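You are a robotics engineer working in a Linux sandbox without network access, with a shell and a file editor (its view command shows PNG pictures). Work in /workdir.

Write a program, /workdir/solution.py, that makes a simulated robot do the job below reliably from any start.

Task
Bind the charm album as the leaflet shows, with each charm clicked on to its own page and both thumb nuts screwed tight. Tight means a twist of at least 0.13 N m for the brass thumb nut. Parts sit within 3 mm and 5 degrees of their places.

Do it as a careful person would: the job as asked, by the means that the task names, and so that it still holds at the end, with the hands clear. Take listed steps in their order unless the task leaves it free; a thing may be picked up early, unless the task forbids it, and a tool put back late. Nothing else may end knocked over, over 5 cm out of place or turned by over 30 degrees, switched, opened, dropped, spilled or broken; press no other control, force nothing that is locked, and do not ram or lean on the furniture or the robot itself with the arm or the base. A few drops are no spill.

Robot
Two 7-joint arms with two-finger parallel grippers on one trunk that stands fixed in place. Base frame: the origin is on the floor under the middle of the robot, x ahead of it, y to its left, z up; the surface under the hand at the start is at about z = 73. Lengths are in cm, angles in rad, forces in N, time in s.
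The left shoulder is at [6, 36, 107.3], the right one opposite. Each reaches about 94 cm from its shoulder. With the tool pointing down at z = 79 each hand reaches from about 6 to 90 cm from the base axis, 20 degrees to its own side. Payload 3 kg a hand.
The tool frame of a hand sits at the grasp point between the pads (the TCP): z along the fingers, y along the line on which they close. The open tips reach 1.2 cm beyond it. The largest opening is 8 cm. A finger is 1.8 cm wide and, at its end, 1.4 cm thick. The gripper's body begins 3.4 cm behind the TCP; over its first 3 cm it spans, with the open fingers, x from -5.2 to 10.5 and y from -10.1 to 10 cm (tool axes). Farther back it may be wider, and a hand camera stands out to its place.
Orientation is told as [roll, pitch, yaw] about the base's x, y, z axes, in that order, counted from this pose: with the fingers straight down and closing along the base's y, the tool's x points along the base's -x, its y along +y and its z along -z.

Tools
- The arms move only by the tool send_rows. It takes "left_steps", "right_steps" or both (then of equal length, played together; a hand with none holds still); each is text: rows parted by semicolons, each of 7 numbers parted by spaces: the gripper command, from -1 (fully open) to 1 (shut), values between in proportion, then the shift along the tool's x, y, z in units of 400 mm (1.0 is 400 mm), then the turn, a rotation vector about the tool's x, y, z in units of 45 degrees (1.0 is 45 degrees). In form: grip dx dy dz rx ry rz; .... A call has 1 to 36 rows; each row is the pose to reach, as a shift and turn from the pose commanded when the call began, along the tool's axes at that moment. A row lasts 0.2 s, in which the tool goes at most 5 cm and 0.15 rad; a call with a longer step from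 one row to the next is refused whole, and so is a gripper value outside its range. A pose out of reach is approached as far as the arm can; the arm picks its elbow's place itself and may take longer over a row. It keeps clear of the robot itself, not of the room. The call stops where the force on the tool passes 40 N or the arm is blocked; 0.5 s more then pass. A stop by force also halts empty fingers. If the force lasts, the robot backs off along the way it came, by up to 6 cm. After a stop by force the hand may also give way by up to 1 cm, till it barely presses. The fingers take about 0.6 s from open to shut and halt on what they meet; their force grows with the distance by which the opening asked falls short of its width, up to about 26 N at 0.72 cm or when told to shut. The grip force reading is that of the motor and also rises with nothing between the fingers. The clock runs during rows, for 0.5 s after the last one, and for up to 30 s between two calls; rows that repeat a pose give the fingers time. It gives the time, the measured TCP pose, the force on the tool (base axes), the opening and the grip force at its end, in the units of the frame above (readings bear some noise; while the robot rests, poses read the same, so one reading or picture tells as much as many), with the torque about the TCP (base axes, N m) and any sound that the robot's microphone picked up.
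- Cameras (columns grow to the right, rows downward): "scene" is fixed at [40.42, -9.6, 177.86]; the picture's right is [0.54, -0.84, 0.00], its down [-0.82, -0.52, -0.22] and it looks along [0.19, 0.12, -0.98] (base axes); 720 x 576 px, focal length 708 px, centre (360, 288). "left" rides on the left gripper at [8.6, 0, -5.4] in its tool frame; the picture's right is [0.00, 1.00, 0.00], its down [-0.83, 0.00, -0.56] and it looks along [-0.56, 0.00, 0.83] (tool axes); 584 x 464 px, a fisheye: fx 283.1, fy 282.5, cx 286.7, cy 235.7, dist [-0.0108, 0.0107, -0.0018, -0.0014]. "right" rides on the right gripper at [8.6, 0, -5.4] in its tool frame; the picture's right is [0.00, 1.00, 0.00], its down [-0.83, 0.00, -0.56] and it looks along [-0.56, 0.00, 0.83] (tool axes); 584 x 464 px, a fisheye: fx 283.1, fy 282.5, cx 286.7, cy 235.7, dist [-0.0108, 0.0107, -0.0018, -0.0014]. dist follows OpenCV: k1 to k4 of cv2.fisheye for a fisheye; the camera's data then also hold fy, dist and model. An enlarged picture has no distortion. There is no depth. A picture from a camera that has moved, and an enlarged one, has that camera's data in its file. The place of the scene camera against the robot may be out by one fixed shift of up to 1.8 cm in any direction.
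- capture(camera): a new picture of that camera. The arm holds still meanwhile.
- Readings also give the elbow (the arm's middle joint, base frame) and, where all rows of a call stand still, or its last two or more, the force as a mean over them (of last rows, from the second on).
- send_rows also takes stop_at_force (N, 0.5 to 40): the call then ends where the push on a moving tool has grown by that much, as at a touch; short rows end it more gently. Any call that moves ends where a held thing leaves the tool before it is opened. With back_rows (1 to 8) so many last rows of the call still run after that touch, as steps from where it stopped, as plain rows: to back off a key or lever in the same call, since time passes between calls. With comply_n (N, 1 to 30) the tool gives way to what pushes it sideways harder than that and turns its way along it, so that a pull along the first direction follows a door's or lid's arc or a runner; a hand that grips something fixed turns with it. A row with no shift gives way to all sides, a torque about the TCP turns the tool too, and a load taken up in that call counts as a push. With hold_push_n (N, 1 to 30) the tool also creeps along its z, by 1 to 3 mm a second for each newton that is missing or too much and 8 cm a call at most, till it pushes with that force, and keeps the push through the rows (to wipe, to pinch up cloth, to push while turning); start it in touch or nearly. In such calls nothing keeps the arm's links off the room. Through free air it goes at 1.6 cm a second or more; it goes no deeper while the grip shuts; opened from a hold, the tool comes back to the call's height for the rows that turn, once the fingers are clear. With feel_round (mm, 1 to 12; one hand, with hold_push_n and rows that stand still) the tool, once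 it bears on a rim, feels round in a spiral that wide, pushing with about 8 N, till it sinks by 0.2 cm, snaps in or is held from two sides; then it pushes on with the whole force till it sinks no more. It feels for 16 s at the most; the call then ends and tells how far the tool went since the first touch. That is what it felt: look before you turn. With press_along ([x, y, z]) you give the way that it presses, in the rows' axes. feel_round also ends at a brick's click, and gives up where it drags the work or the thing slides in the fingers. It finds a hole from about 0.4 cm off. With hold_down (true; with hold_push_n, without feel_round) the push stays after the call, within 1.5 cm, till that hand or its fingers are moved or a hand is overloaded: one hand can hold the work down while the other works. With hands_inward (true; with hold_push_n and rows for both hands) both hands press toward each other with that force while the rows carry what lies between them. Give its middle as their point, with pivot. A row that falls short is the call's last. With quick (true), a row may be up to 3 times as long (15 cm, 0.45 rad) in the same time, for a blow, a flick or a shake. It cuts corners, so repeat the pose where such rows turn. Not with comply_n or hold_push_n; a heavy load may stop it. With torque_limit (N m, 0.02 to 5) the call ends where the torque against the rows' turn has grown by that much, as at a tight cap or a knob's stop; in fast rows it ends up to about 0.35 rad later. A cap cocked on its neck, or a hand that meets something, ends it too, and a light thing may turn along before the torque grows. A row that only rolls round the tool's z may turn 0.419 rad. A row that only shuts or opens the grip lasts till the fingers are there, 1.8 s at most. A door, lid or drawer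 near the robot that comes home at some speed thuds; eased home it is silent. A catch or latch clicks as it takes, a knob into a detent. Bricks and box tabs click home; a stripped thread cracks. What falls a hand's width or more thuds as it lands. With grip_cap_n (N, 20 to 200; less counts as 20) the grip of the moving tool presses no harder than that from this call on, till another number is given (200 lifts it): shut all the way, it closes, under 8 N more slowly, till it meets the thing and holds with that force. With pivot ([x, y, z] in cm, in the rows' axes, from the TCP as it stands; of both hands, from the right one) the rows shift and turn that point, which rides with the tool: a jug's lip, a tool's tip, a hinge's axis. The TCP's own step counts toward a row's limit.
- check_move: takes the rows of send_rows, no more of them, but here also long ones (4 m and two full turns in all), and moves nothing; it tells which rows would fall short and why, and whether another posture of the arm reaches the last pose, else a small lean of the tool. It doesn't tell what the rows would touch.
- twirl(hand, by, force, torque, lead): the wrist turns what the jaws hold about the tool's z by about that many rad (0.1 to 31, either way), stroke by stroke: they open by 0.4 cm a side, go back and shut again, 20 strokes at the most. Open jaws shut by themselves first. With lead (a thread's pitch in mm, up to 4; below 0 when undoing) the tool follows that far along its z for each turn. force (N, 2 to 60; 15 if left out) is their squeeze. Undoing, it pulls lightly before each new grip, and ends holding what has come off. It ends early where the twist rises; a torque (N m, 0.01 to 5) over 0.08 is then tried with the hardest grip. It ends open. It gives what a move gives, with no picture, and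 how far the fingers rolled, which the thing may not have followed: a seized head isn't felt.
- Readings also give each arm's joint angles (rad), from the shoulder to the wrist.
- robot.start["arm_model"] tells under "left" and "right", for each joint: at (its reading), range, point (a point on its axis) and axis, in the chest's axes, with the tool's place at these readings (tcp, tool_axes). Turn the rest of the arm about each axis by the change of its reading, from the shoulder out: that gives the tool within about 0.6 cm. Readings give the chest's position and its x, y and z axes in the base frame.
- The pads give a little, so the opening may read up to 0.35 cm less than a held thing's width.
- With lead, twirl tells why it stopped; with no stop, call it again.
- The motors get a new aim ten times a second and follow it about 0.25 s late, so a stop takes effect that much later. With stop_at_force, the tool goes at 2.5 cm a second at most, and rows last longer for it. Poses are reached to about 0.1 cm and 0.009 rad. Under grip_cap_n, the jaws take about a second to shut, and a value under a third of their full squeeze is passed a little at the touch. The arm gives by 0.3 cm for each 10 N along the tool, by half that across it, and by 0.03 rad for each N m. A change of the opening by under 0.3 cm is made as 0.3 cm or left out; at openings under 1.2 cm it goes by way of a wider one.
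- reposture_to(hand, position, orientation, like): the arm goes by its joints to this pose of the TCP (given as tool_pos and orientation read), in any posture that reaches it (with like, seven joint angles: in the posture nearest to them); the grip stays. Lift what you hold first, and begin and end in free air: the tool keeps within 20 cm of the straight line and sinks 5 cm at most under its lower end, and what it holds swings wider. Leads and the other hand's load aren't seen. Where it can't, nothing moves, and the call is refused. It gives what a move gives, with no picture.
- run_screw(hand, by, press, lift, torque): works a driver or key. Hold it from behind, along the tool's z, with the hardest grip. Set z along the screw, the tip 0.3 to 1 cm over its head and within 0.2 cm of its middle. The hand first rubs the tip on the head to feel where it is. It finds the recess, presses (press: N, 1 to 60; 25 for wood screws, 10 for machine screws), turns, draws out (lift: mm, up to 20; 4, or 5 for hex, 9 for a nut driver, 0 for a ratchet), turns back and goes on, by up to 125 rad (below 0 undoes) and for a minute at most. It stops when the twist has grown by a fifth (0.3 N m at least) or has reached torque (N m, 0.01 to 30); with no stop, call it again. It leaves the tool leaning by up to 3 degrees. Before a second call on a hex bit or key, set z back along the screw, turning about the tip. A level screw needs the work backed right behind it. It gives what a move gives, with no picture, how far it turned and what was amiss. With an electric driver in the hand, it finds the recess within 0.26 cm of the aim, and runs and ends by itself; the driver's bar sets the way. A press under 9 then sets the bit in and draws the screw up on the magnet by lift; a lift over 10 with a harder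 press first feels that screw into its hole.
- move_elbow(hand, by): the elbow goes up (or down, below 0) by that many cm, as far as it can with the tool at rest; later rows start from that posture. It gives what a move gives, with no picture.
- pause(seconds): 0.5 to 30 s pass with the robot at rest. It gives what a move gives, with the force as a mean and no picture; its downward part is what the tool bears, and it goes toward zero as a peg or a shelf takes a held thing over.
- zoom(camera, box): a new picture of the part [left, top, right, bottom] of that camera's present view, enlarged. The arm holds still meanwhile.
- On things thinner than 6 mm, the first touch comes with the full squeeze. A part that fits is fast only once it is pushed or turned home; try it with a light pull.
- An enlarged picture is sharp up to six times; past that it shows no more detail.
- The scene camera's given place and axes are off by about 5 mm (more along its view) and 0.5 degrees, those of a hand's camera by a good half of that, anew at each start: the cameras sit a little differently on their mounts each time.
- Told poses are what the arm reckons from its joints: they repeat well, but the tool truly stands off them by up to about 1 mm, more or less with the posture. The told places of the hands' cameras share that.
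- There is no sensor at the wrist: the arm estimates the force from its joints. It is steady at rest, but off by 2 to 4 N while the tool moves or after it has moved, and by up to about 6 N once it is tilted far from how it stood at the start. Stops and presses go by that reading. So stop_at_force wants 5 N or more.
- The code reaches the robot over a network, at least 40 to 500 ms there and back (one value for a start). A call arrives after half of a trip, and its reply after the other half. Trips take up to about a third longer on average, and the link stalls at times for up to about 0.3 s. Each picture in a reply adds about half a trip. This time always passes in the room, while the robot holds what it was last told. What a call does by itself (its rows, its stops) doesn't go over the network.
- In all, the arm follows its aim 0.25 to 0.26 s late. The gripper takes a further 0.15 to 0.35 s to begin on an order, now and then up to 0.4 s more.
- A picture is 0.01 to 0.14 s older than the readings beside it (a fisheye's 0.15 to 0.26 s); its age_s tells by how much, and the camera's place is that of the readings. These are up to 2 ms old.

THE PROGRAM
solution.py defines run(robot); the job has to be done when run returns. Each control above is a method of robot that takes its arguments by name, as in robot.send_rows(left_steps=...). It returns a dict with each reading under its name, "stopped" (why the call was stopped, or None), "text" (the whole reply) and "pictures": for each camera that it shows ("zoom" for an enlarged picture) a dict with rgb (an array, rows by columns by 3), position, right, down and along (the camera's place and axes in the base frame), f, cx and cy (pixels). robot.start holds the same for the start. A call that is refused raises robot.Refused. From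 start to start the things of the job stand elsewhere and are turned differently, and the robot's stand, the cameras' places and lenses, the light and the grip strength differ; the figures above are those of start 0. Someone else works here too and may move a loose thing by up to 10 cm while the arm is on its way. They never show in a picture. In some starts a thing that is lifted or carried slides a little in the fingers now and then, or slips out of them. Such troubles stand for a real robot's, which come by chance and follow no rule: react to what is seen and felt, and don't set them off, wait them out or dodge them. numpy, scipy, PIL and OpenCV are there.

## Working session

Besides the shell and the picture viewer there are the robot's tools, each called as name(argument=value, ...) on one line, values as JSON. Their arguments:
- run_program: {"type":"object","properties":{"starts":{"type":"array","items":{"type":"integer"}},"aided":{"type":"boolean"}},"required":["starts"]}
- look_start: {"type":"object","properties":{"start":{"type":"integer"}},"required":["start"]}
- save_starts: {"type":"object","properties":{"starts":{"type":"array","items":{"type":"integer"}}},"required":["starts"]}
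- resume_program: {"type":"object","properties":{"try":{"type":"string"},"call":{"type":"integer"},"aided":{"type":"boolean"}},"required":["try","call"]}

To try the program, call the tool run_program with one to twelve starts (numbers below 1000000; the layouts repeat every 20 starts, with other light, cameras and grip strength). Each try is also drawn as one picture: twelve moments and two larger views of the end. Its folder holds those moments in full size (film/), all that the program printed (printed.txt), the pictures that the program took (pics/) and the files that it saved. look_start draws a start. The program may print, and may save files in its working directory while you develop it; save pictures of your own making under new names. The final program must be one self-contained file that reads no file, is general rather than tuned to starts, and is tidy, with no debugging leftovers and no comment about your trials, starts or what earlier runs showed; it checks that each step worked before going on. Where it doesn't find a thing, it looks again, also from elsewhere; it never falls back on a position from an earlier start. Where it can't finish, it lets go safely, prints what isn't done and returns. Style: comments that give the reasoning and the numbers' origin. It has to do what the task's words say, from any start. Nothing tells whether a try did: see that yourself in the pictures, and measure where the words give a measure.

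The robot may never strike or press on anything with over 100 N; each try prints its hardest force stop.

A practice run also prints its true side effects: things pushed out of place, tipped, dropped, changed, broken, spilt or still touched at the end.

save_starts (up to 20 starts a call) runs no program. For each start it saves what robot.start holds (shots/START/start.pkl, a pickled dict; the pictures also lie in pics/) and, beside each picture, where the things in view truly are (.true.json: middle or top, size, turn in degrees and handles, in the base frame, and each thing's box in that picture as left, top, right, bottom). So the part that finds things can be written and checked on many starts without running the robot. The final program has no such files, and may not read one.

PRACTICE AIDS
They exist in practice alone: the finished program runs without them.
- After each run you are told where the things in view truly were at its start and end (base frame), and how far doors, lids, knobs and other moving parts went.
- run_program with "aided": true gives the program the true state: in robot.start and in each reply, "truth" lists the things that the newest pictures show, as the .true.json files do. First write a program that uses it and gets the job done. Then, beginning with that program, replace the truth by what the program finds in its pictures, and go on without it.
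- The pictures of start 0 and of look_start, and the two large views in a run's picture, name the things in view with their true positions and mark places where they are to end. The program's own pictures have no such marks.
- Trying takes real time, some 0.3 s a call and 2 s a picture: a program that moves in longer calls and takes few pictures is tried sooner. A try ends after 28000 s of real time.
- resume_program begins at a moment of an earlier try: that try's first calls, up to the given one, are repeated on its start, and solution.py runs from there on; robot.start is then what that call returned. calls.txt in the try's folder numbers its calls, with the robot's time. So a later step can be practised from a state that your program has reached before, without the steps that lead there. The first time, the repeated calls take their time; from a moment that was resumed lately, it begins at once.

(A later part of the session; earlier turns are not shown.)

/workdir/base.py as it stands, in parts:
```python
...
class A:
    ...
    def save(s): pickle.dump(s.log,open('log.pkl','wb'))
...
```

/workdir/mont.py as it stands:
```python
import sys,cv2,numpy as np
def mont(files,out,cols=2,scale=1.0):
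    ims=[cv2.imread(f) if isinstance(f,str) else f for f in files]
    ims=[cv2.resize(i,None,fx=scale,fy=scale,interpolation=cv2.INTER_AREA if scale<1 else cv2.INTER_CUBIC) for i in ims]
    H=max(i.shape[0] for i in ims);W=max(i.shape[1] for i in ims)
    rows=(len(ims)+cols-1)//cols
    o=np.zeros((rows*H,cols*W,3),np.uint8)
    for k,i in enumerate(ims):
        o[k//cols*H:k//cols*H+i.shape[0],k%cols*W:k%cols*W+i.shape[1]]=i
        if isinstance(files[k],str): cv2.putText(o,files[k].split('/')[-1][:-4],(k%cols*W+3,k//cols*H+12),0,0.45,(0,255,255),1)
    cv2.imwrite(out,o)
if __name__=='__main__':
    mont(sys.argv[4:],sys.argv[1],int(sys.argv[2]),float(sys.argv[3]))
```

```bash
cd /workdir; D=$(ls -d runs/*|tail -1); ls $D; python3 -c "
import pickle,mont,cv2
L=pickle.load(open('$D/log.pkl','rb'))
for i,l in enumerate(L): print(i,l['tag'],l['box'],l['pic']['rgb'].shape[:2],round(l['pic']['f']),l['pic']['cx'],l['pic']['cy'],l['p'],l['pic']['along'],len(l['truth']))
ims=[l['pic']['rgb'][...,::-1] for l in L]
mont.mont([ims[i] for i in (0,1,2,3,12,13,27,28,29,30,31,32)],'v/a.png',4,0.7)
mont.mont([ims[i] for i in (4,8,9,10,11,14,15,21,22,25,26,17)],'v/b.png',4,0.8)
print({(t['name'],tuple(t['centre']),tuple(t['size'])) for l in L for t in l['truth'] if 'strip' not in t['name'] and 'page' not in t['name']})
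"
```

```text
calls.txt
film
film.png
log.pkl
pics
printed.txt
solution.py
0 red [248, 98, 325, 174] (584, 584) 1866 293.5 998.7 [ 64.   -35.41  83.44] [ 5.645e-01  3.000e-04 -8.254e-01] 16
1 red [258, 252, 315, 309] (584, 584) 2179 293.3 -61.6 [ 53.98 -35.41  83.53] [ 5.646e-01  2.000e-04 -8.254e-01] 16
2 purple [248, 97, 325, 174] (584, 584) 1839 293.1 992.7 [ 75.74 -26.41  83.42] [ 5.644e-01  4.000e-04 -8.255e-01] 16
3 purple [258, 252, 315, 308] (584, 584) 2179 293.3 -57.6 [ 65.69 -26.41  83.58] [ 5.645e-01  1.000e-04 -8.254e-01] 16
4 green [169, 0, 401, 224] (584, 584) 491 296.8 600.2 [ 61.03 -17.93  87.49] [ 5.644e-01  2.000e-04 -8.254e-01] 16
5 green [195, 162, 379, 347] (584, 584) 817 290.9 228.2 [ 49.97 -18.04  87.5 ] [ 5.646e-01  6.000e-04 -8.254e-01] 16
6 green [101, 98, 301, 298] (584, 584) 638 548.7 411.1 [ 54.96 -11.97  87.49] [ 5.646e-01  3.000e-04 -8.254e-01] 16
7 green [271, 97, 472, 297] (584, 584) 635 38.3 413.6 [ 55.04 -24.02  87.51] [ 5.644e-01  1.000e-04 -8.255e-01] 16
8 greenpin [207, 27, 365, 185] (584, 584) 761 294.5 722.0 [ 61.99 -20.99  81.48] [ 5.646e-01  3.000e-04 -8.254e-01] 16
9 greenpin [242, 295, 332, 385] (584, 584) 1543 290.1 -328.9 [ 47.01 -21.04  81.54] [ 5.644e-01  2.000e-04 -8.255e-01] 16
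10 greenhole [202, 22, 370, 190] (584, 584) 707 294.3 699.2 [ 62.   -13.5   81.46] [ 5.646e-01  3.000e-04 -8.254e-01] 16
11 greenhole [239, 293, 334, 388] (584, 584) 1456 292.8 -299.6 [ 47.03 -13.53  81.49] [ 0.5645 -0.     -0.8255] 16
12 nut [247, 98, 323, 174] (584, 584) 1864 304.3 998.2 [54.35 -5.24 83.68] [ 5.642e-01  6.000e-04 -8.256e-01] 16
13 nut [258, 252, 315, 310] (584, 584) 2179 293.8 -65.6 [44.42 -5.34 83.55] [ 5.644e-01  2.000e-04 -8.255e-01] 16
14 strip [217, 67, 354, 204] (584, 584) 995 296.8 696.0 [54.93  5.45 83.51] [ 5.645e-01  3.000e-04 -8.254e-01] 16
15 strip [235, 230, 338, 332] (584, 584) 1522 293.2 33.6 [44.86  5.38 83.51] [ 5.643e-01  2.000e-04 -8.256e-01] 16
16 strip [132, 162, 246, 276] (584, 584) 1212 759.6 376.1 [49.92 11.4  83.51] [ 5.645e-01  3.000e-04 -8.254e-01] 16
17 jig [182, 0, 392, 206] (584, 584) 538 290.8 640.5 [70.5   1.94 90.47] [ 0.5645  0.     -0.8254] 16
18 jig [196, 138, 375, 316] (584, 584) 853 296.0 322.1 [59.49  2.05 90.5 ] [ 0.5645  0.     -0.8254] 16
19 jig [119, 81, 309, 271] (584, 584) 680 523.8 485.3 [64.51  7.99 90.5 ] [ 5.643e-01  5.000e-04 -8.255e-01] 16
20 jig [263, 81, 453, 271] (584, 584) 683 63.9 485.5 [64.49 -3.97 90.51] [ 5.645e-01  2.000e-04 -8.254e-01] 16
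21 tips [213, 32, 361, 180] (584, 584) 821 290.7 747.8 [71.52  7.26 87.47] [ 5.644e-01  4.000e-04 -8.255e-01] 16
22 tips [240, 278, 332, 369] (584, 584) 1597 296.2 -241.6 [58.51  7.32 87.48] [ 5.644e-01  5.000e-04 -8.255e-01] 16
23 tips [119, 193, 228, 303] (584, 584) 1215 839.9 228.4 [64.48 13.32 87.58] [ 5.643e-01  6.000e-04 -8.256e-01] 16
24 tips [344, 194, 454, 304] (584, 584) 1207 -248.4 224.0 [64.51  1.3  87.47] [ 5.644e-01  4.000e-04 -8.255e-01] 16
25 tipside [241, 371, 330, 460] (584, 584) 1134 298.4 -590.5 [64.45 -2.1  81.94] [ 0.0013  0.5625 -0.8268] 16
26 tipside [216, 306, 355, 445] (584, 584) 845 296.7 -214.9 [64.45 -2.1  81.94] [ 0.0013  0.5625 -0.8268] 16
27 gold [186, 169, 242, 225] (584, 584) 2179 879.3 608.0 [76.22 14.43 86.49] [ 5.649e-01  3.000e-04 -8.252e-01] 16
28 gold [198, 229, 248, 279] (584, 584) 2179 798.3 144.3 [71.21 14.42 86.53] [ 5.647e-01  3.000e-04 -8.253e-01] 16
29 white [248, 117, 323, 192] (584, 584) 1984 301.0 893.7 [80.69 34.55 83.48] [ 5.649e-01  2.000e-04 -8.252e-01] 16
30 white [259, 253, 316, 310] (584, 584) 2179 285.8 -69.7 [71.67 34.43 83.49] [ 5.647e-01  3.000e-04 -8.253e-01] 16
31 teal [248, 117, 323, 191] (584, 584) 2006 301.1 903.6 [80.9  41.53 83.5 ] [ 5.649e-01  5.000e-04 -8.252e-01] 16
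32 teal [257, 252, 314, 309] (584, 584) 2179 301.4 -61.6 [71.92 41.54 83.53] [ 5.648e-01  1.000e-04 -8.252e-01] 16
33 finger [119, 185, 453, 464] (584, 584) 315 293.6 124.2 [54.97 34.98 91.92] [ 5.651e-01  1.000e-04 -8.251e-01] 16
34 finger [175, 241, 398, 464] (584, 584) 522 292.4 -10.1 [54.97 34.98 91.92] [ 5.650e-01  1.000e-04 -8.251e-01] 16
35 finger [210, 276, 363, 429] (584, 584) 831 292.6 -119.7 [54.97 34.98 91.92] [ 5.651e-01  1.000e-04 -8.251e-01] 16
36 finger [230, 297, 342, 408] (584, 584) 1185 295.4 -261.5 [54.97 34.98 91.92] [ 5.650e-01  1.000e-04 -8.251e-01] 16
{('gold ring charm', (76.2, 9.4, 74.5), (2.2, 2.1, 0.8)), ('black album cover', (64.5, -18.0, 75.5), (12.4, 5.8, 1.0)), ('red cog charm', (59.0, -35.4, 74.5), (2.6, 2.5, 0.8)), ('teal sun charm', (76.9, 41.5, 74.5), (2.6, 2.5, 0.8)), ('white hexagon charm', (76.7, 34.5, 74.5), (2.5, 2.2, 0.8)), ('brass thumb nut', (49.4, -5.3, 74.6), (1.8, 1.7, 1.1)), ('purple flower charm', (70.7, -26.4, 74.5), (2.5, 2.4, 0.8))}
```

View /workdir/v/a.png

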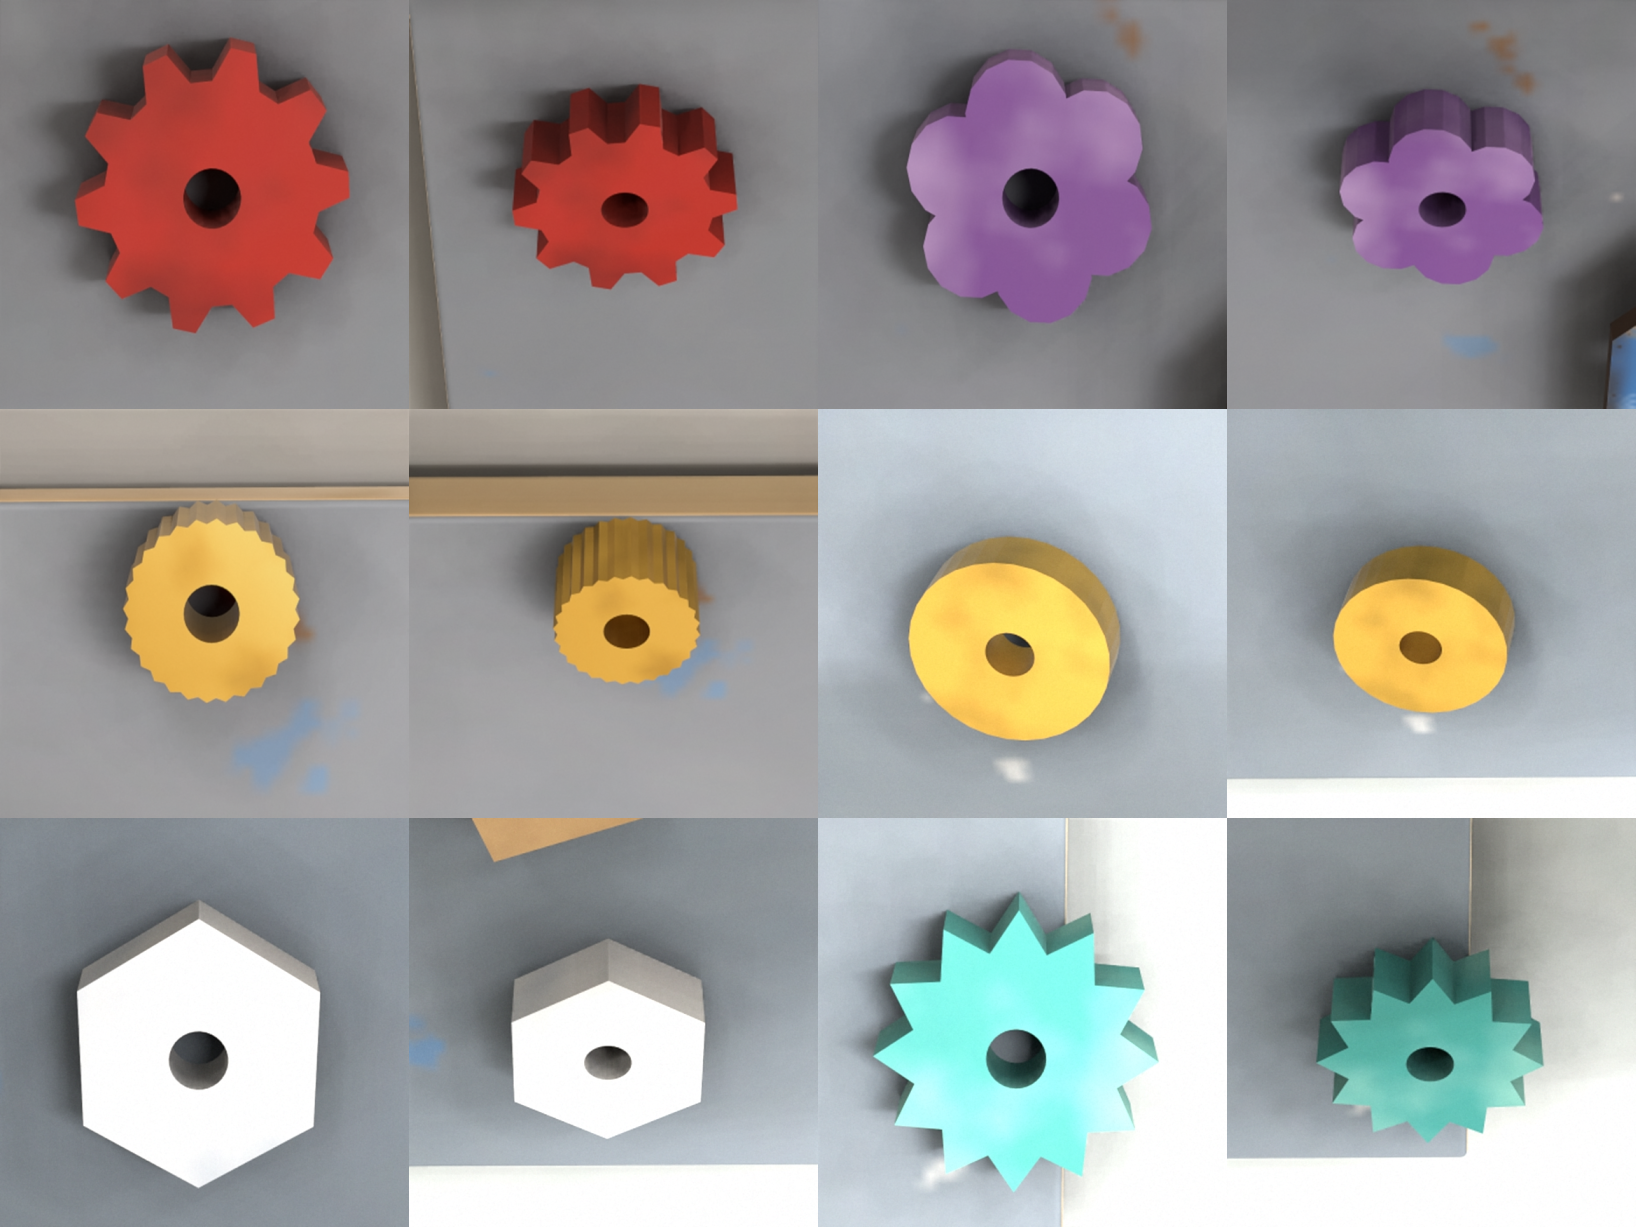

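View /workdir/v/b.png

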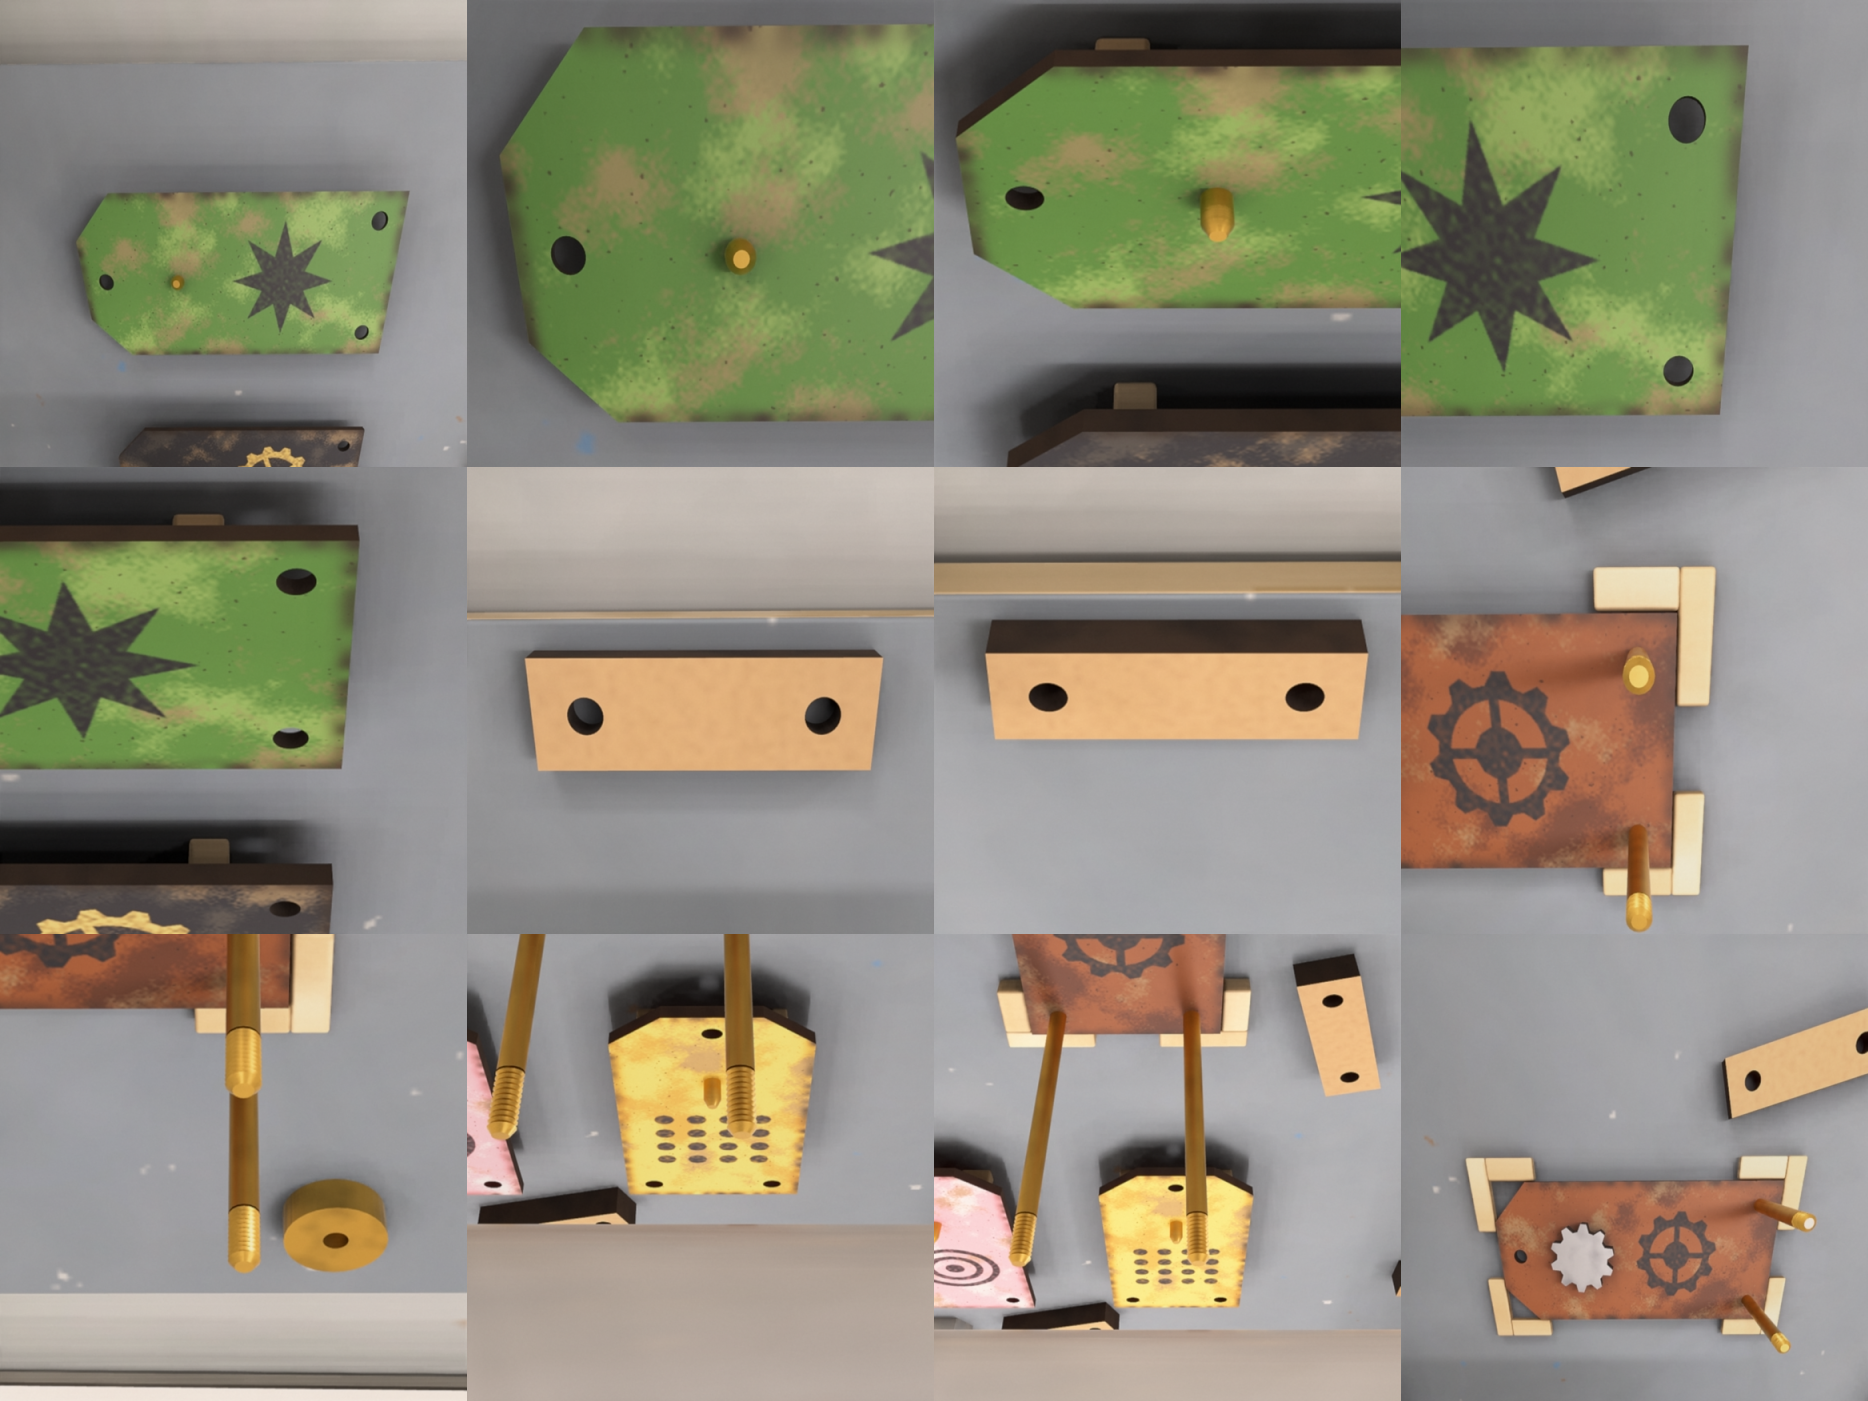

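```bash
cd /workdir; python3 -c "
import pickle,mont,cv2,numpy as np
L=pickle.load(open('runs/005_start10/log.pkl','rb'))
ims=[(255*(l['pic']['rgb'][...,::-1]/255.)**0.7).astype(np.uint8) for l in L]
mont.mont([ims[i] for i in (33,34,35,36)],'v/a.png',2,1)
"; python3 -c "import torch" ; python3 -c "import numba"; python3 -c "import matplotlib"; python3 -c "import sklearn"; pip list 2>/dev/null | head -30
```

```text
Traceback (most recent call last):
  File "<string>", line 1, in <module>
    import torch
ModuleNotFoundError: No module named 'torch'
Traceback (most recent call last):
  File "<string>", line 1, in <module>
    import numba
ModuleNotFoundError: No module named 'numba'
Traceback (most recent call last):
  File "<string>", line 1, in <module>
    import matplotlib
ModuleNotFoundError: No module named 'matplotlib'
Traceback (most recent call last):
  File "<string>", line 1, in <module>
    import sklearn
ModuleNotFoundError: No module named 'sklearn'
```

View /workdir/v/a.png

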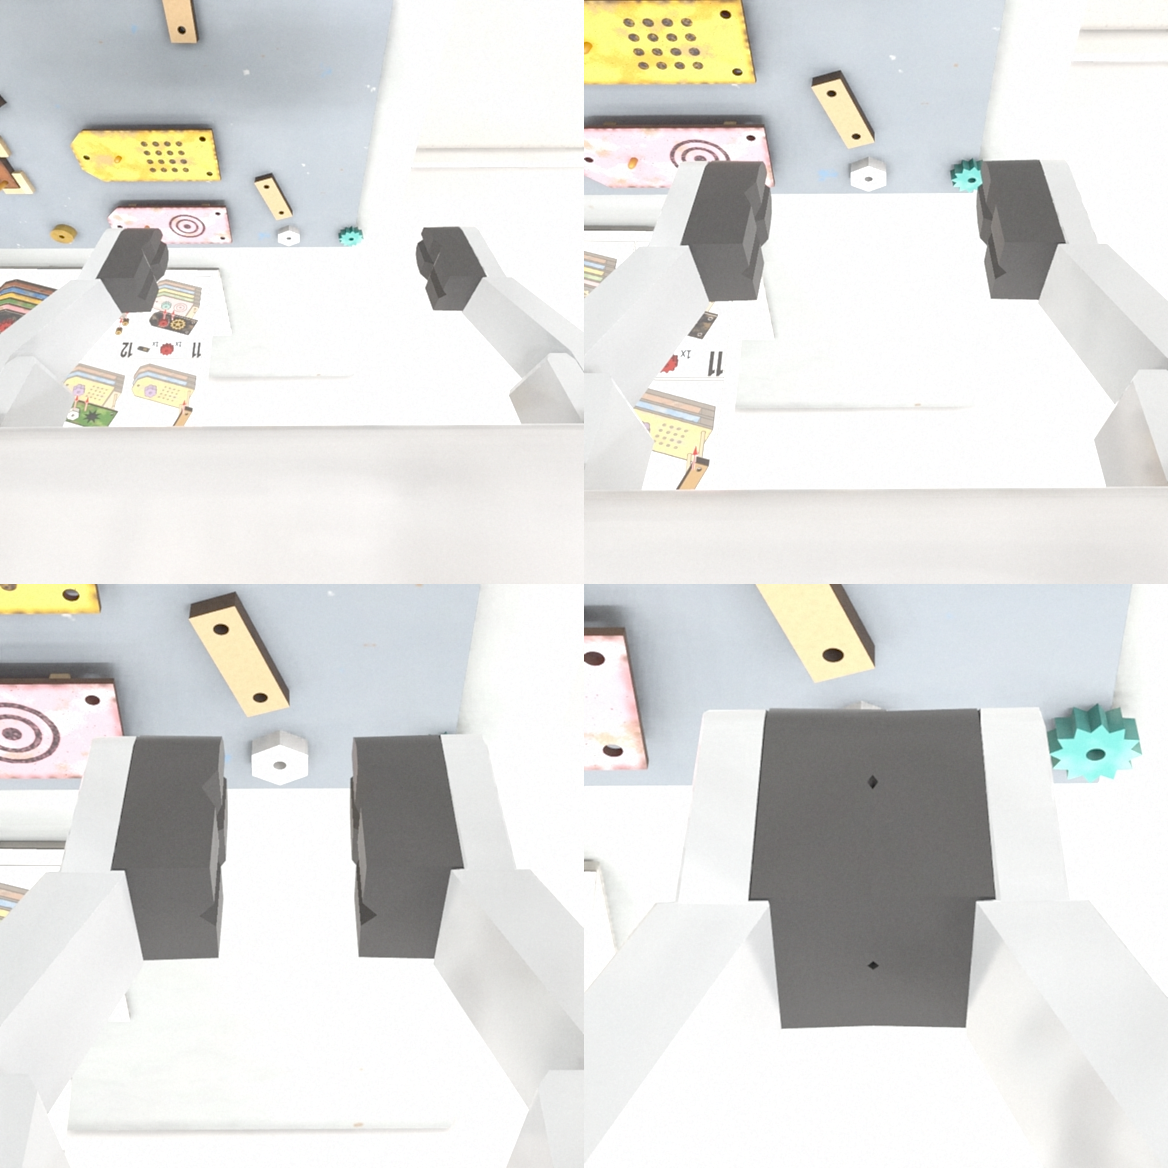

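```bash
mkdir -p /workdir/dev; cd /workdir/dev; cp ../mont.py .; cat > vis0.py <<'EOF'
import numpy as np, cv2, pickle
from scipy.spatial.transform import Rotation as Rot
from scipy.optimize import least_squares
def tf(R=None,p=(0,0,0)):
    T=np.eye(4); T[:3,3]=p
    if R is not None: T[:3,:3]=R
    return T
def tw(x): return tf(Rot.from_rotvec(x[3:6]).as_matrix(),x[:3])
def ap(T,P): return P@T[:3,:3].T+T[:3,3]
inv=np.linalg.inv
def camT(pic):
    R=np.array([pic['right'],pic['down'],pic['along']]).T
    u,_,v=np.linalg.svd(R); return tf(u@v,pic['position'])
def proj(pic,T,P):
    q=ap(inv(T),P); return q[:,:2]/q[:,2:]*pic['f']+[pic['cx']-.5,pic['cy']-.5]
def samp(img,uv):
    return cv2.remap(img,uv[...,0].astype(np.float32),uv[...,1].astype(np.float32),cv2.INTER_LINEAR,borderMode=cv2.BORDER_REPLICATE)
def search(pic,T,P,D,w):
    img=cv2.GaussianBlur(pic['rgb'].astype(np.float32),(0,0),max(.8,w/8))
    u=proj(pic,T,P); t=proj(pic,T,P+D*.01)-u; t/=np.linalg.norm(t,axis=1)[:,None]+1e-12; n=t[:,::-1]*[1,-1]
    s=np.linspace(-w,w,33); pr=samp(img,u[:,None]+n[:,None]*s[:,None])
    g=np.linalg.norm(pr[:,2:]-pr[:,:-2],axis=2)/(2*(s[1]-s[0])); s=s[1:-1]
    pk=(g[:,1:-1]>=g[:,2:])&(g[:,1:-1]>g[:,:-2])
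    k=np.argmax(pk*np.sqrt(g[:,1:-1])*np.exp(-(s[1:-1]/w)**2*1.5),axis=1)+1; i=np.arange(len(P))
    a,b,c=g[i,k-1],g[i,k],g[i,k+1]; d=s[k]+(s[1]-s[0])*.5*(a-c)/np.minimum(a-2*b+c,-1e-6)
    ok=pk.any(1)&(b*max(.8,w/8)>2)&(u.min(1)>w)&(u.max(1)<583-w)
    return u+n*d[:,None],n,ok
def circ(c,r,n=24):
    a=np.arange(n)*2*np.pi/n
    return np.c_[np.cos(a),np.sin(a),0*a]*r+c,np.c_[-np.sin(a),np.cos(a),0*a]
def seg(a,b,n):
    a,b=np.array(a,float),np.array(b,float); s=(np.arange(n)+.5)/n
    return a+s[:,None]*(b-a),np.tile((b-a)/np.linalg.norm(b-a),(n,1))
def poly(V,z,ns):
    return cat([seg([*V[i],z],[*V[(i+1)%len(V)],z],ns[i]) for i in range(len(V))])
def cat(L): return np.vstack([l[0] for l in L]),np.vstack([l[1] for l in L])
def bundle(model,x,prior,pics,ws=(16,12,8,5,3,3)):
    """model(x,i)->(camT,P,D)"""
    x0=x.copy()
    for w in ws:
        M=[search(p,*model(x,i),w) for i,p in enumerate(pics)]
        def res(x):
            r=[]
            for i,p in enumerate(pics):
                T,P,D=model(x,i); m,n,ok=M[i]; r.append(((proj(p,T,P)-m)*n).sum(1)[ok])
            return np.r_[np.concatenate(r),(x-x0)/prior*.3]
        o=least_squares(res,x,loss='cauchy',f_scale=w/5,x_scale=np.minimum(prior,.1),max_nfev=12); x=o.x
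    print('median px',np.median(abs(o.fun)))
    return x
def draw(pic,T,P):
    im=pic['rgb'][...,::-1].copy()
    for u in proj(pic,T,P): cv2.circle(im,tuple((u*16).astype(int)),20,(255,0,255),-1,cv2.LINE_AA,4)
    return im
EOF
cat > g1.py <<'EOF'
from vis0 import *
import mont
np.set_printoptions(precision=3,suppress=True,linewidth=160)
L=pickle.load(open('../runs/005_start10/log.pkl','rb'))
ids=[4,5,6,7,8,9,10,11,14,15,16,17,18,19,20,21,22,23,24,25,26]
pics=[L[i]['pic'] for i in ids]
names='cx cy cz rx ry rz  gx gy gz gyaw  L W ch hy hx hr ty tr  sx sy sz syaw sl sw sh sr st  jx jy jz jyaw  ph pr ptr pth  piny pinh pinr pt'.split()
x=np.array([0,0,0,0,0,0, 55,-18,75.4,0, 6.2,2.9,1.4,5.3,2.0,.3,-5.3,.25, 49.9,5.4,74.9,0,2.9,.9,2.0,.3,.8, 64.5,2,74.5,0, 7.1,.25,.15,.2, -2.7,.6,.1,.4],float)
prior=np.array([.3]*3+[.005]*3+[.1,.1,.1,.02]+[.3]*8+[.1,.1,.1,.02]+[.3]*5+[.1,.1,.1,.02]+[.5]*4+[.3]*4)
def page(q,z=0):
    V=[(-q['W'],q['L']),(-q['W'],-q['L']+q['ch']),(-q['W']+q['ch'],-q['L']),(q['W']-q['ch'],-q['L']),(q['W'],-q['L']+q['ch']),(q['W'],q['L'])]
    return poly(V,z,[40,8,12,8,40,24])
def model(x,i):
    q=dict(zip(names,x)); T=camT(pics[i])@tw(x[:6]); tag=L[ids[i]]['tag']
    if tag.startswith('green'):
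        E=[page(q),circ([0,q['ty'],0],q['tr'])]+[circ([s*q['hx'],q['hy'],0],q['hr']) for s in (-1,1)]+[circ([0,q['piny'],q['pinh']],q['pinr'],12)]
        if ids[i] in (9,11): E.append(seg([-q['W'],-4,-q['pt']],[-q['W'],6,-q['pt']],30))
        O=tw([q['gx'],q['gy'],q['gz'],0,0,q['gyaw']])
    elif tag=='strip':
        a,b=q['sw'],q['sl']
        E=[poly([(-a,b),(-a,-b),(a,-b),(a,b)],0,[30,10,30,10])]+[circ([0,s*q['sh'],0],q['sr']) for s in(-1,1)]+[seg([-a,-b,-q['st']],[-a,b,-q['st']],30)]
        O=tw([q['sx'],q['sy'],q['sz'],0,0,q['syaw']])
    else:
        O=tw([q['jx'],q['jy'],q['jz'],0,0,q['jyaw']]); c=ap(inv(O),T[None,:3,3])[0]
        E=[page(q),circ([0,q['ty'],0],q['tr'])]
        for s in(-1,1):
            b=np.array([s*q['hx'],q['hy'],0]); d=(c-b)*[1,1,0]; n=np.cross(d,[0,0,1])/np.linalg.norm(d)
            E+=[seg(b+n*k*q['pr']+[0,0,.5],b+n*k*q['pr']+[0,0,6],25) for k in(-1,1)]+[circ(b+[0,0,q['ph']],q['ptr'],16)]
    P,D=cat(E); return T,ap(O,P),D@O[:3,:3].T
x=bundle(model,x,prior,pics,(24,20,16,12,8,5,3,3))
print({n:round(float(v),3) for n,v in zip(names,x)}); np.save('g1.npy',x)
mont.mont([draw(pics[i],*model(x,i)[:2]) for i in (1,5,9,15,16,19)],'../v/a.png',3,.9)
EOF
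time python3 g1.py
```

```text
median px 0.4527093793296827
{'cx': -0.195, 'cy': 0.289, 'cz': 0.077, 'rx': 0.011, 'ry': -0.005, 'rz': 0.003, 'gx': 54.87, 'gy': -18.201, 'gz': 75.287, 'gyaw': -0.026, 'L': 6.209, 'W': 2.767, 'ch': 1.347, 'hy': 5.341, 'hx': 2.002, 'hr': 0.0, 'ty': -5.301, 'tr': 0.287, 'sx': 50.207, 'sy': 5.182, 'sz': 74.895, 'syaw': -0.002, 'sl': 2.902, 'sw': 0.764, 'sh': 2.111, 'sr': 0.34, 'st': 0.842, 'jx': 64.677, 'jy': 1.798, 'jz': 74.675, 'jyaw': -0.015, 'ph': 7.059, 'pr': 0.223, 'ptr': 0.224, 'pth': 0.2, 'piny': -2.521, 'pinh': 0.654, 'pinr': 0.002, 'pt': 0.307}
real	0m17.415s
user	0m24.557s
sys	0m0.284s
```

View /workdir/v/a.png

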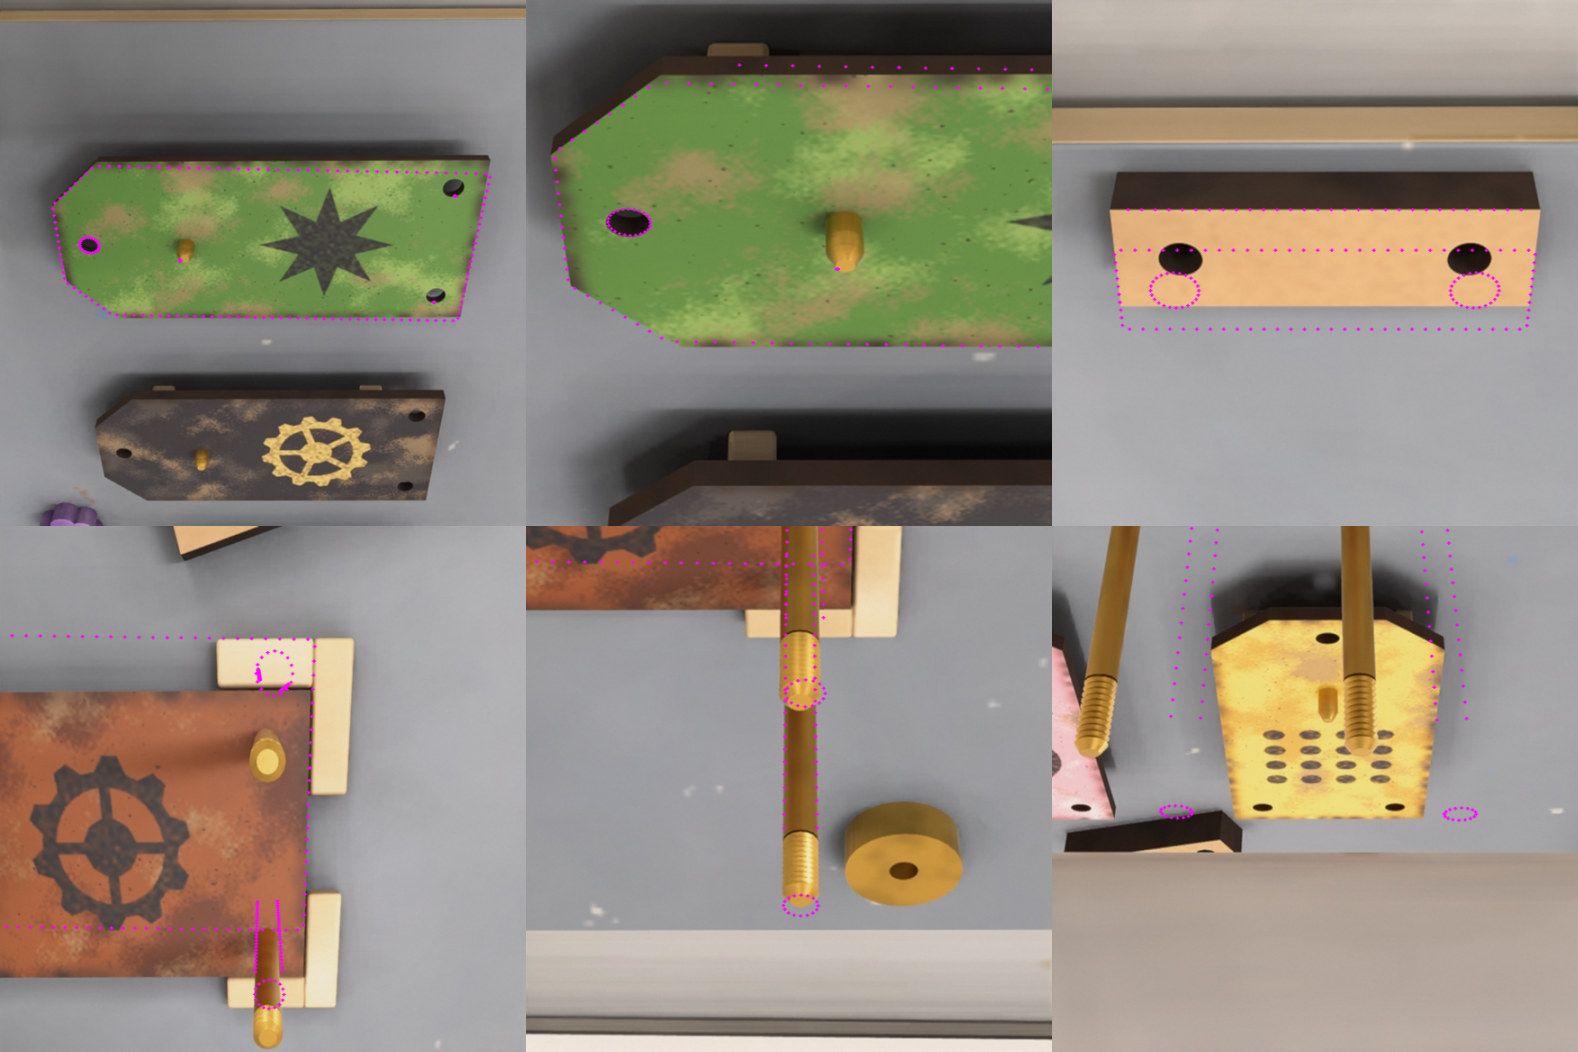

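```bash
cd /workdir/dev; cat > g0.py <<'EOF'
from vis0 import *
np.set_printoptions(precision=3,suppress=True,linewidth=160)
L=pickle.load(open('../runs/005_start10/log.pkl','rb'))
def tri(*obs):
    A=0;b=0
    for i,u,v in obs:
        p=L[i]['pic'];T=camT(p);d=T[:3,:3]@[(u-p['cx'])/p['f'],(v-p['cy'])/p['f'],1];d/=np.linalg.norm(d);M=np.eye(3)-np.outer(d,d);A=A+M;b=b+M@T[:3,3]
    return np.linalg.solve(A,b)
print(tri((21,297.5,261),(22,305,192)),tri((21,297.5,562),(22,306,415)))
f=lambda i,u,v,c,r:(i,(u-467*c)/.8,(v-467*r)/.8)
print('strip holes',tri(f(14,585,716,1,1),f(15,1048,697,2,1)),tri(f(14,823,716,1,1),f(15,1305,697,2,1)))
print('page holes',tri(f(10,1686,119,3,0),f(11,296,581,0,1)),tri(f(10,1678,371,3,0),f(11,291,738,0,1)),tri(f(8,568,255,1,0),f(9,1025,198,2,0)),'pin',tri(f(8,741,259,1,0),f(9,1218,235,2,0)))
print('corner',tri(f(10,1748,45,3,0),f(11,359,541,0,1)),tri(f(10,1720,414,3,0),f(11,342,768,0,1)),tri(f(8,585,27,1,0),f(9,1053,67,2,0)),tri(f(8,499,157,1,0),f(9,956,139,2,0)))
EOF
python3 g0.py
```

```text
[63.56   7.366 81.029] [67.381  7.386 81.217]
strip holes [49.452  3.458 74.965] [49.46   7.44  74.946]
page holes [ 52.566 -12.67   75.322] [ 56.506 -12.64   75.413] [ 54.566 -23.211  75.385] pin [ 54.551 -20.344  76.013]
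corner [ 51.682 -11.776  75.31 ] [ 57.379 -11.736  75.424] [ 51.718 -22.637  75.312] [ 53.225 -24.122  75.347]
```

```bash
cd /workdir/dev; python3 - <<'EOF'
s=open('g1.py').read()
s=s.replace("x=np.array([0,0,0,0,0,0, 55,-18,75.4,0, 6.2,2.9,1.4,5.3,2.0,.3,-5.3,.25, 49.9,5.4,74.9,0,2.9,.9,2.0,.3,.8, 64.5,2,74.5,0, 7.1,.25,.15,.2, -2.7,.6,.1,.4],float)",
"x=np.array([0,.05,0,0,0,0, 55,-18,75.4,0, 6.2,2.9,1.5,5.3,2.0,.3,-5.3,.28, 49.9,5.4,74.9,0,2.9,.9,2.0,.3,.8, 66,2,74.5,0, 6.6,.25,.15,.2, -2.4,.6,.1,.4],float)\nx[:3]=np.array([[0,1,0],[.8254,0,.5645],[.5645,0,-.8254]])@[.45,-.05,0]")
s=s.replace("(24,20,16,12,8,5,3,3)","(16,14,12,8,5,3,3)").replace("prior=np.array([.3]*3+[.005]*3+[.1,.1,.1,.02]+[.3]*8","prior=np.array([.3]*3+[.005]*3+[.01,.01,.05,.02]+[.02]*8")
open('g1.py','w').write(s)
EOF
python3 g1.py
```

```text
median px 0.27295106892981646
{'cx': 0.008, 'cy': 0.505, 'cz': 0.12, 'rx': 0.011, 'ry': -0.005, 'rz': 0.004, 'gx': 54.939, 'gy': -18.0, 'gz': 75.364, 'gyaw': 0.001, 'L': 6.2, 'W': 2.904, 'ch': 1.5, 'hy': 5.294, 'hx': 1.998, 'hr': 0.301, 'ty': -5.297, 'tr': 0.287, 'sx': 49.828, 'sy': 5.384, 'sz': 74.963, 'syaw': -0.004, 'sl': 2.905, 'sw': 0.904, 'sh': 1.999, 'sr': 0.3, 'st': 0.794, 'jx': 65.937, 'jy': 2.008, 'jz': 74.757, 'jyaw': -0.0, 'ph': 6.351, 'pr': 0.247, 'ptr': 0.151, 'pth': 0.2, 'piny': -2.393, 'pinh': 0.651, 'pinr': 0.128, 'pt': 0.298}
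```

View /workdir/v/a.png

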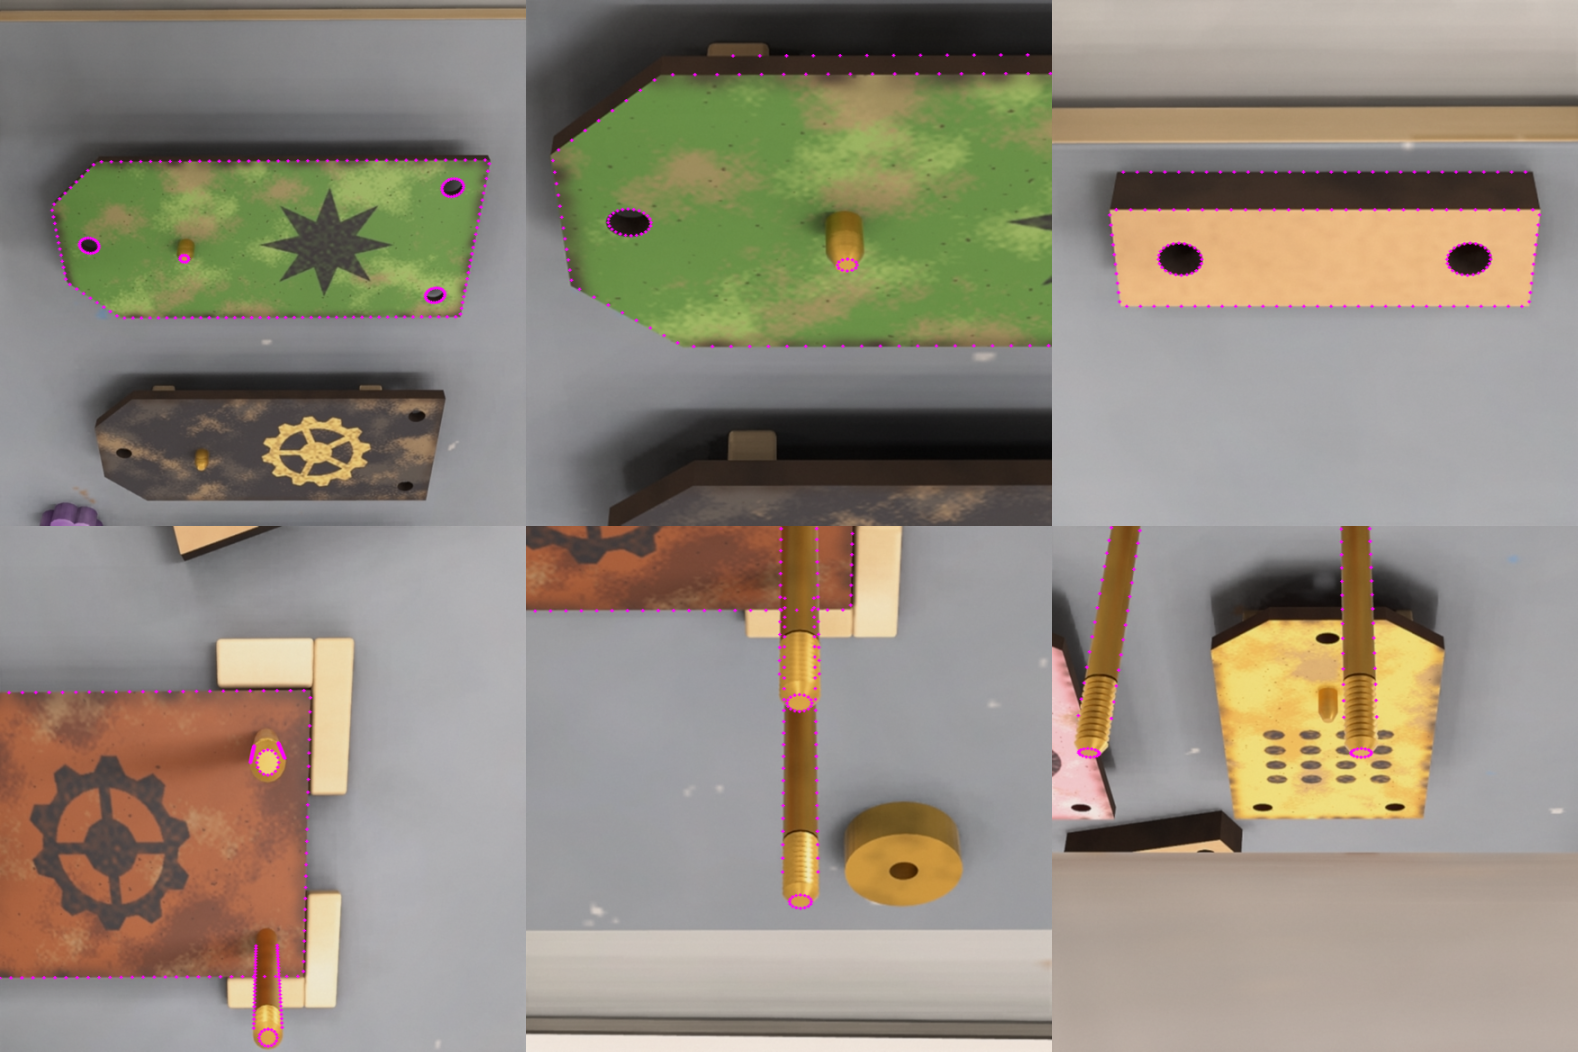

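```bash
cd /workdir/dev; cat > g2.py <<'EOF'
from vis0 import *
import mont
np.set_printoptions(precision=3,suppress=True,linewidth=200)
L=pickle.load(open('../runs/005_start10/log.pkl','rb'))
cal=np.load('g1.npy')[:6]
def tri(obs,cal):
    A=0;b=0
    for i,u,v in obs:
        p=L[i]['pic'];T=camT(p)@tw(cal);d=T[:3,:3]@[(u-p['cx'])/p['f'],(v-p['cy'])/p['f'],1];d/=np.linalg.norm(d);M=np.eye(3)-np.outer(d,d);A=A+M;b=b+M@T[:3,3]
    return np.linalg.solve(A,b)
f=lambda i,u,v,c,r:(i,(u-409*c)/.7,(v-409*r)/.7)
S={'red':[f(0,212,198.5,0,0),f(1,625,210,1,0)],'purple':[f(2,1031,198,2,0),f(3,1442,209,3,0)],'nut':[f(12,211,614,0,1),f(13,627,631,1,1)],'gold':[f(27,1010,654,2,1),f(28,1421,648,3,1)],'white':[f(29,198.5,1060,0,2),f(30,608,1063,1,2)],'teal':[f(31,1016,1058,2,2),f(32,1430,1064,3,2)]}
ims=[]
for n,o in S.items():
    c=cal if L[o[0][0]]['h']=='right' else 0*cal
    P=tri(o,c); pic=L[o[0][0]]['pic']; T=camT(pic)@tw(c)
    g=(np.arange(450)-224.5)/150; X,Y=np.meshgrid(g,-g)
    im=samp(pic['rgb'],proj(pic,T,P+np.c_[X.ravel(),Y.ravel(),0*X.ravel()]).reshape(450,450,2))[...,::-1].copy()
    for r in (.25,.9,1.0,1.1,1.3): cv2.circle(im,(224*16+8,224*16+8),int(r*150*16),(0,0,0),1,cv2.LINE_AA,4)
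    ims.append(im); print(n,P)
mont.mont(ims,'../v/a.png',3)
EOF
python3 g2.py
```

```text
red [ 58.924 -35.395  74.953]
purple [ 70.647 -26.399  74.929]
nut [49.368 -5.307 75.215]
gold [76.082  9.344 75.574]
white [76.604 34.383 75.431]
teal [76.829 41.389 75.41 ]
```

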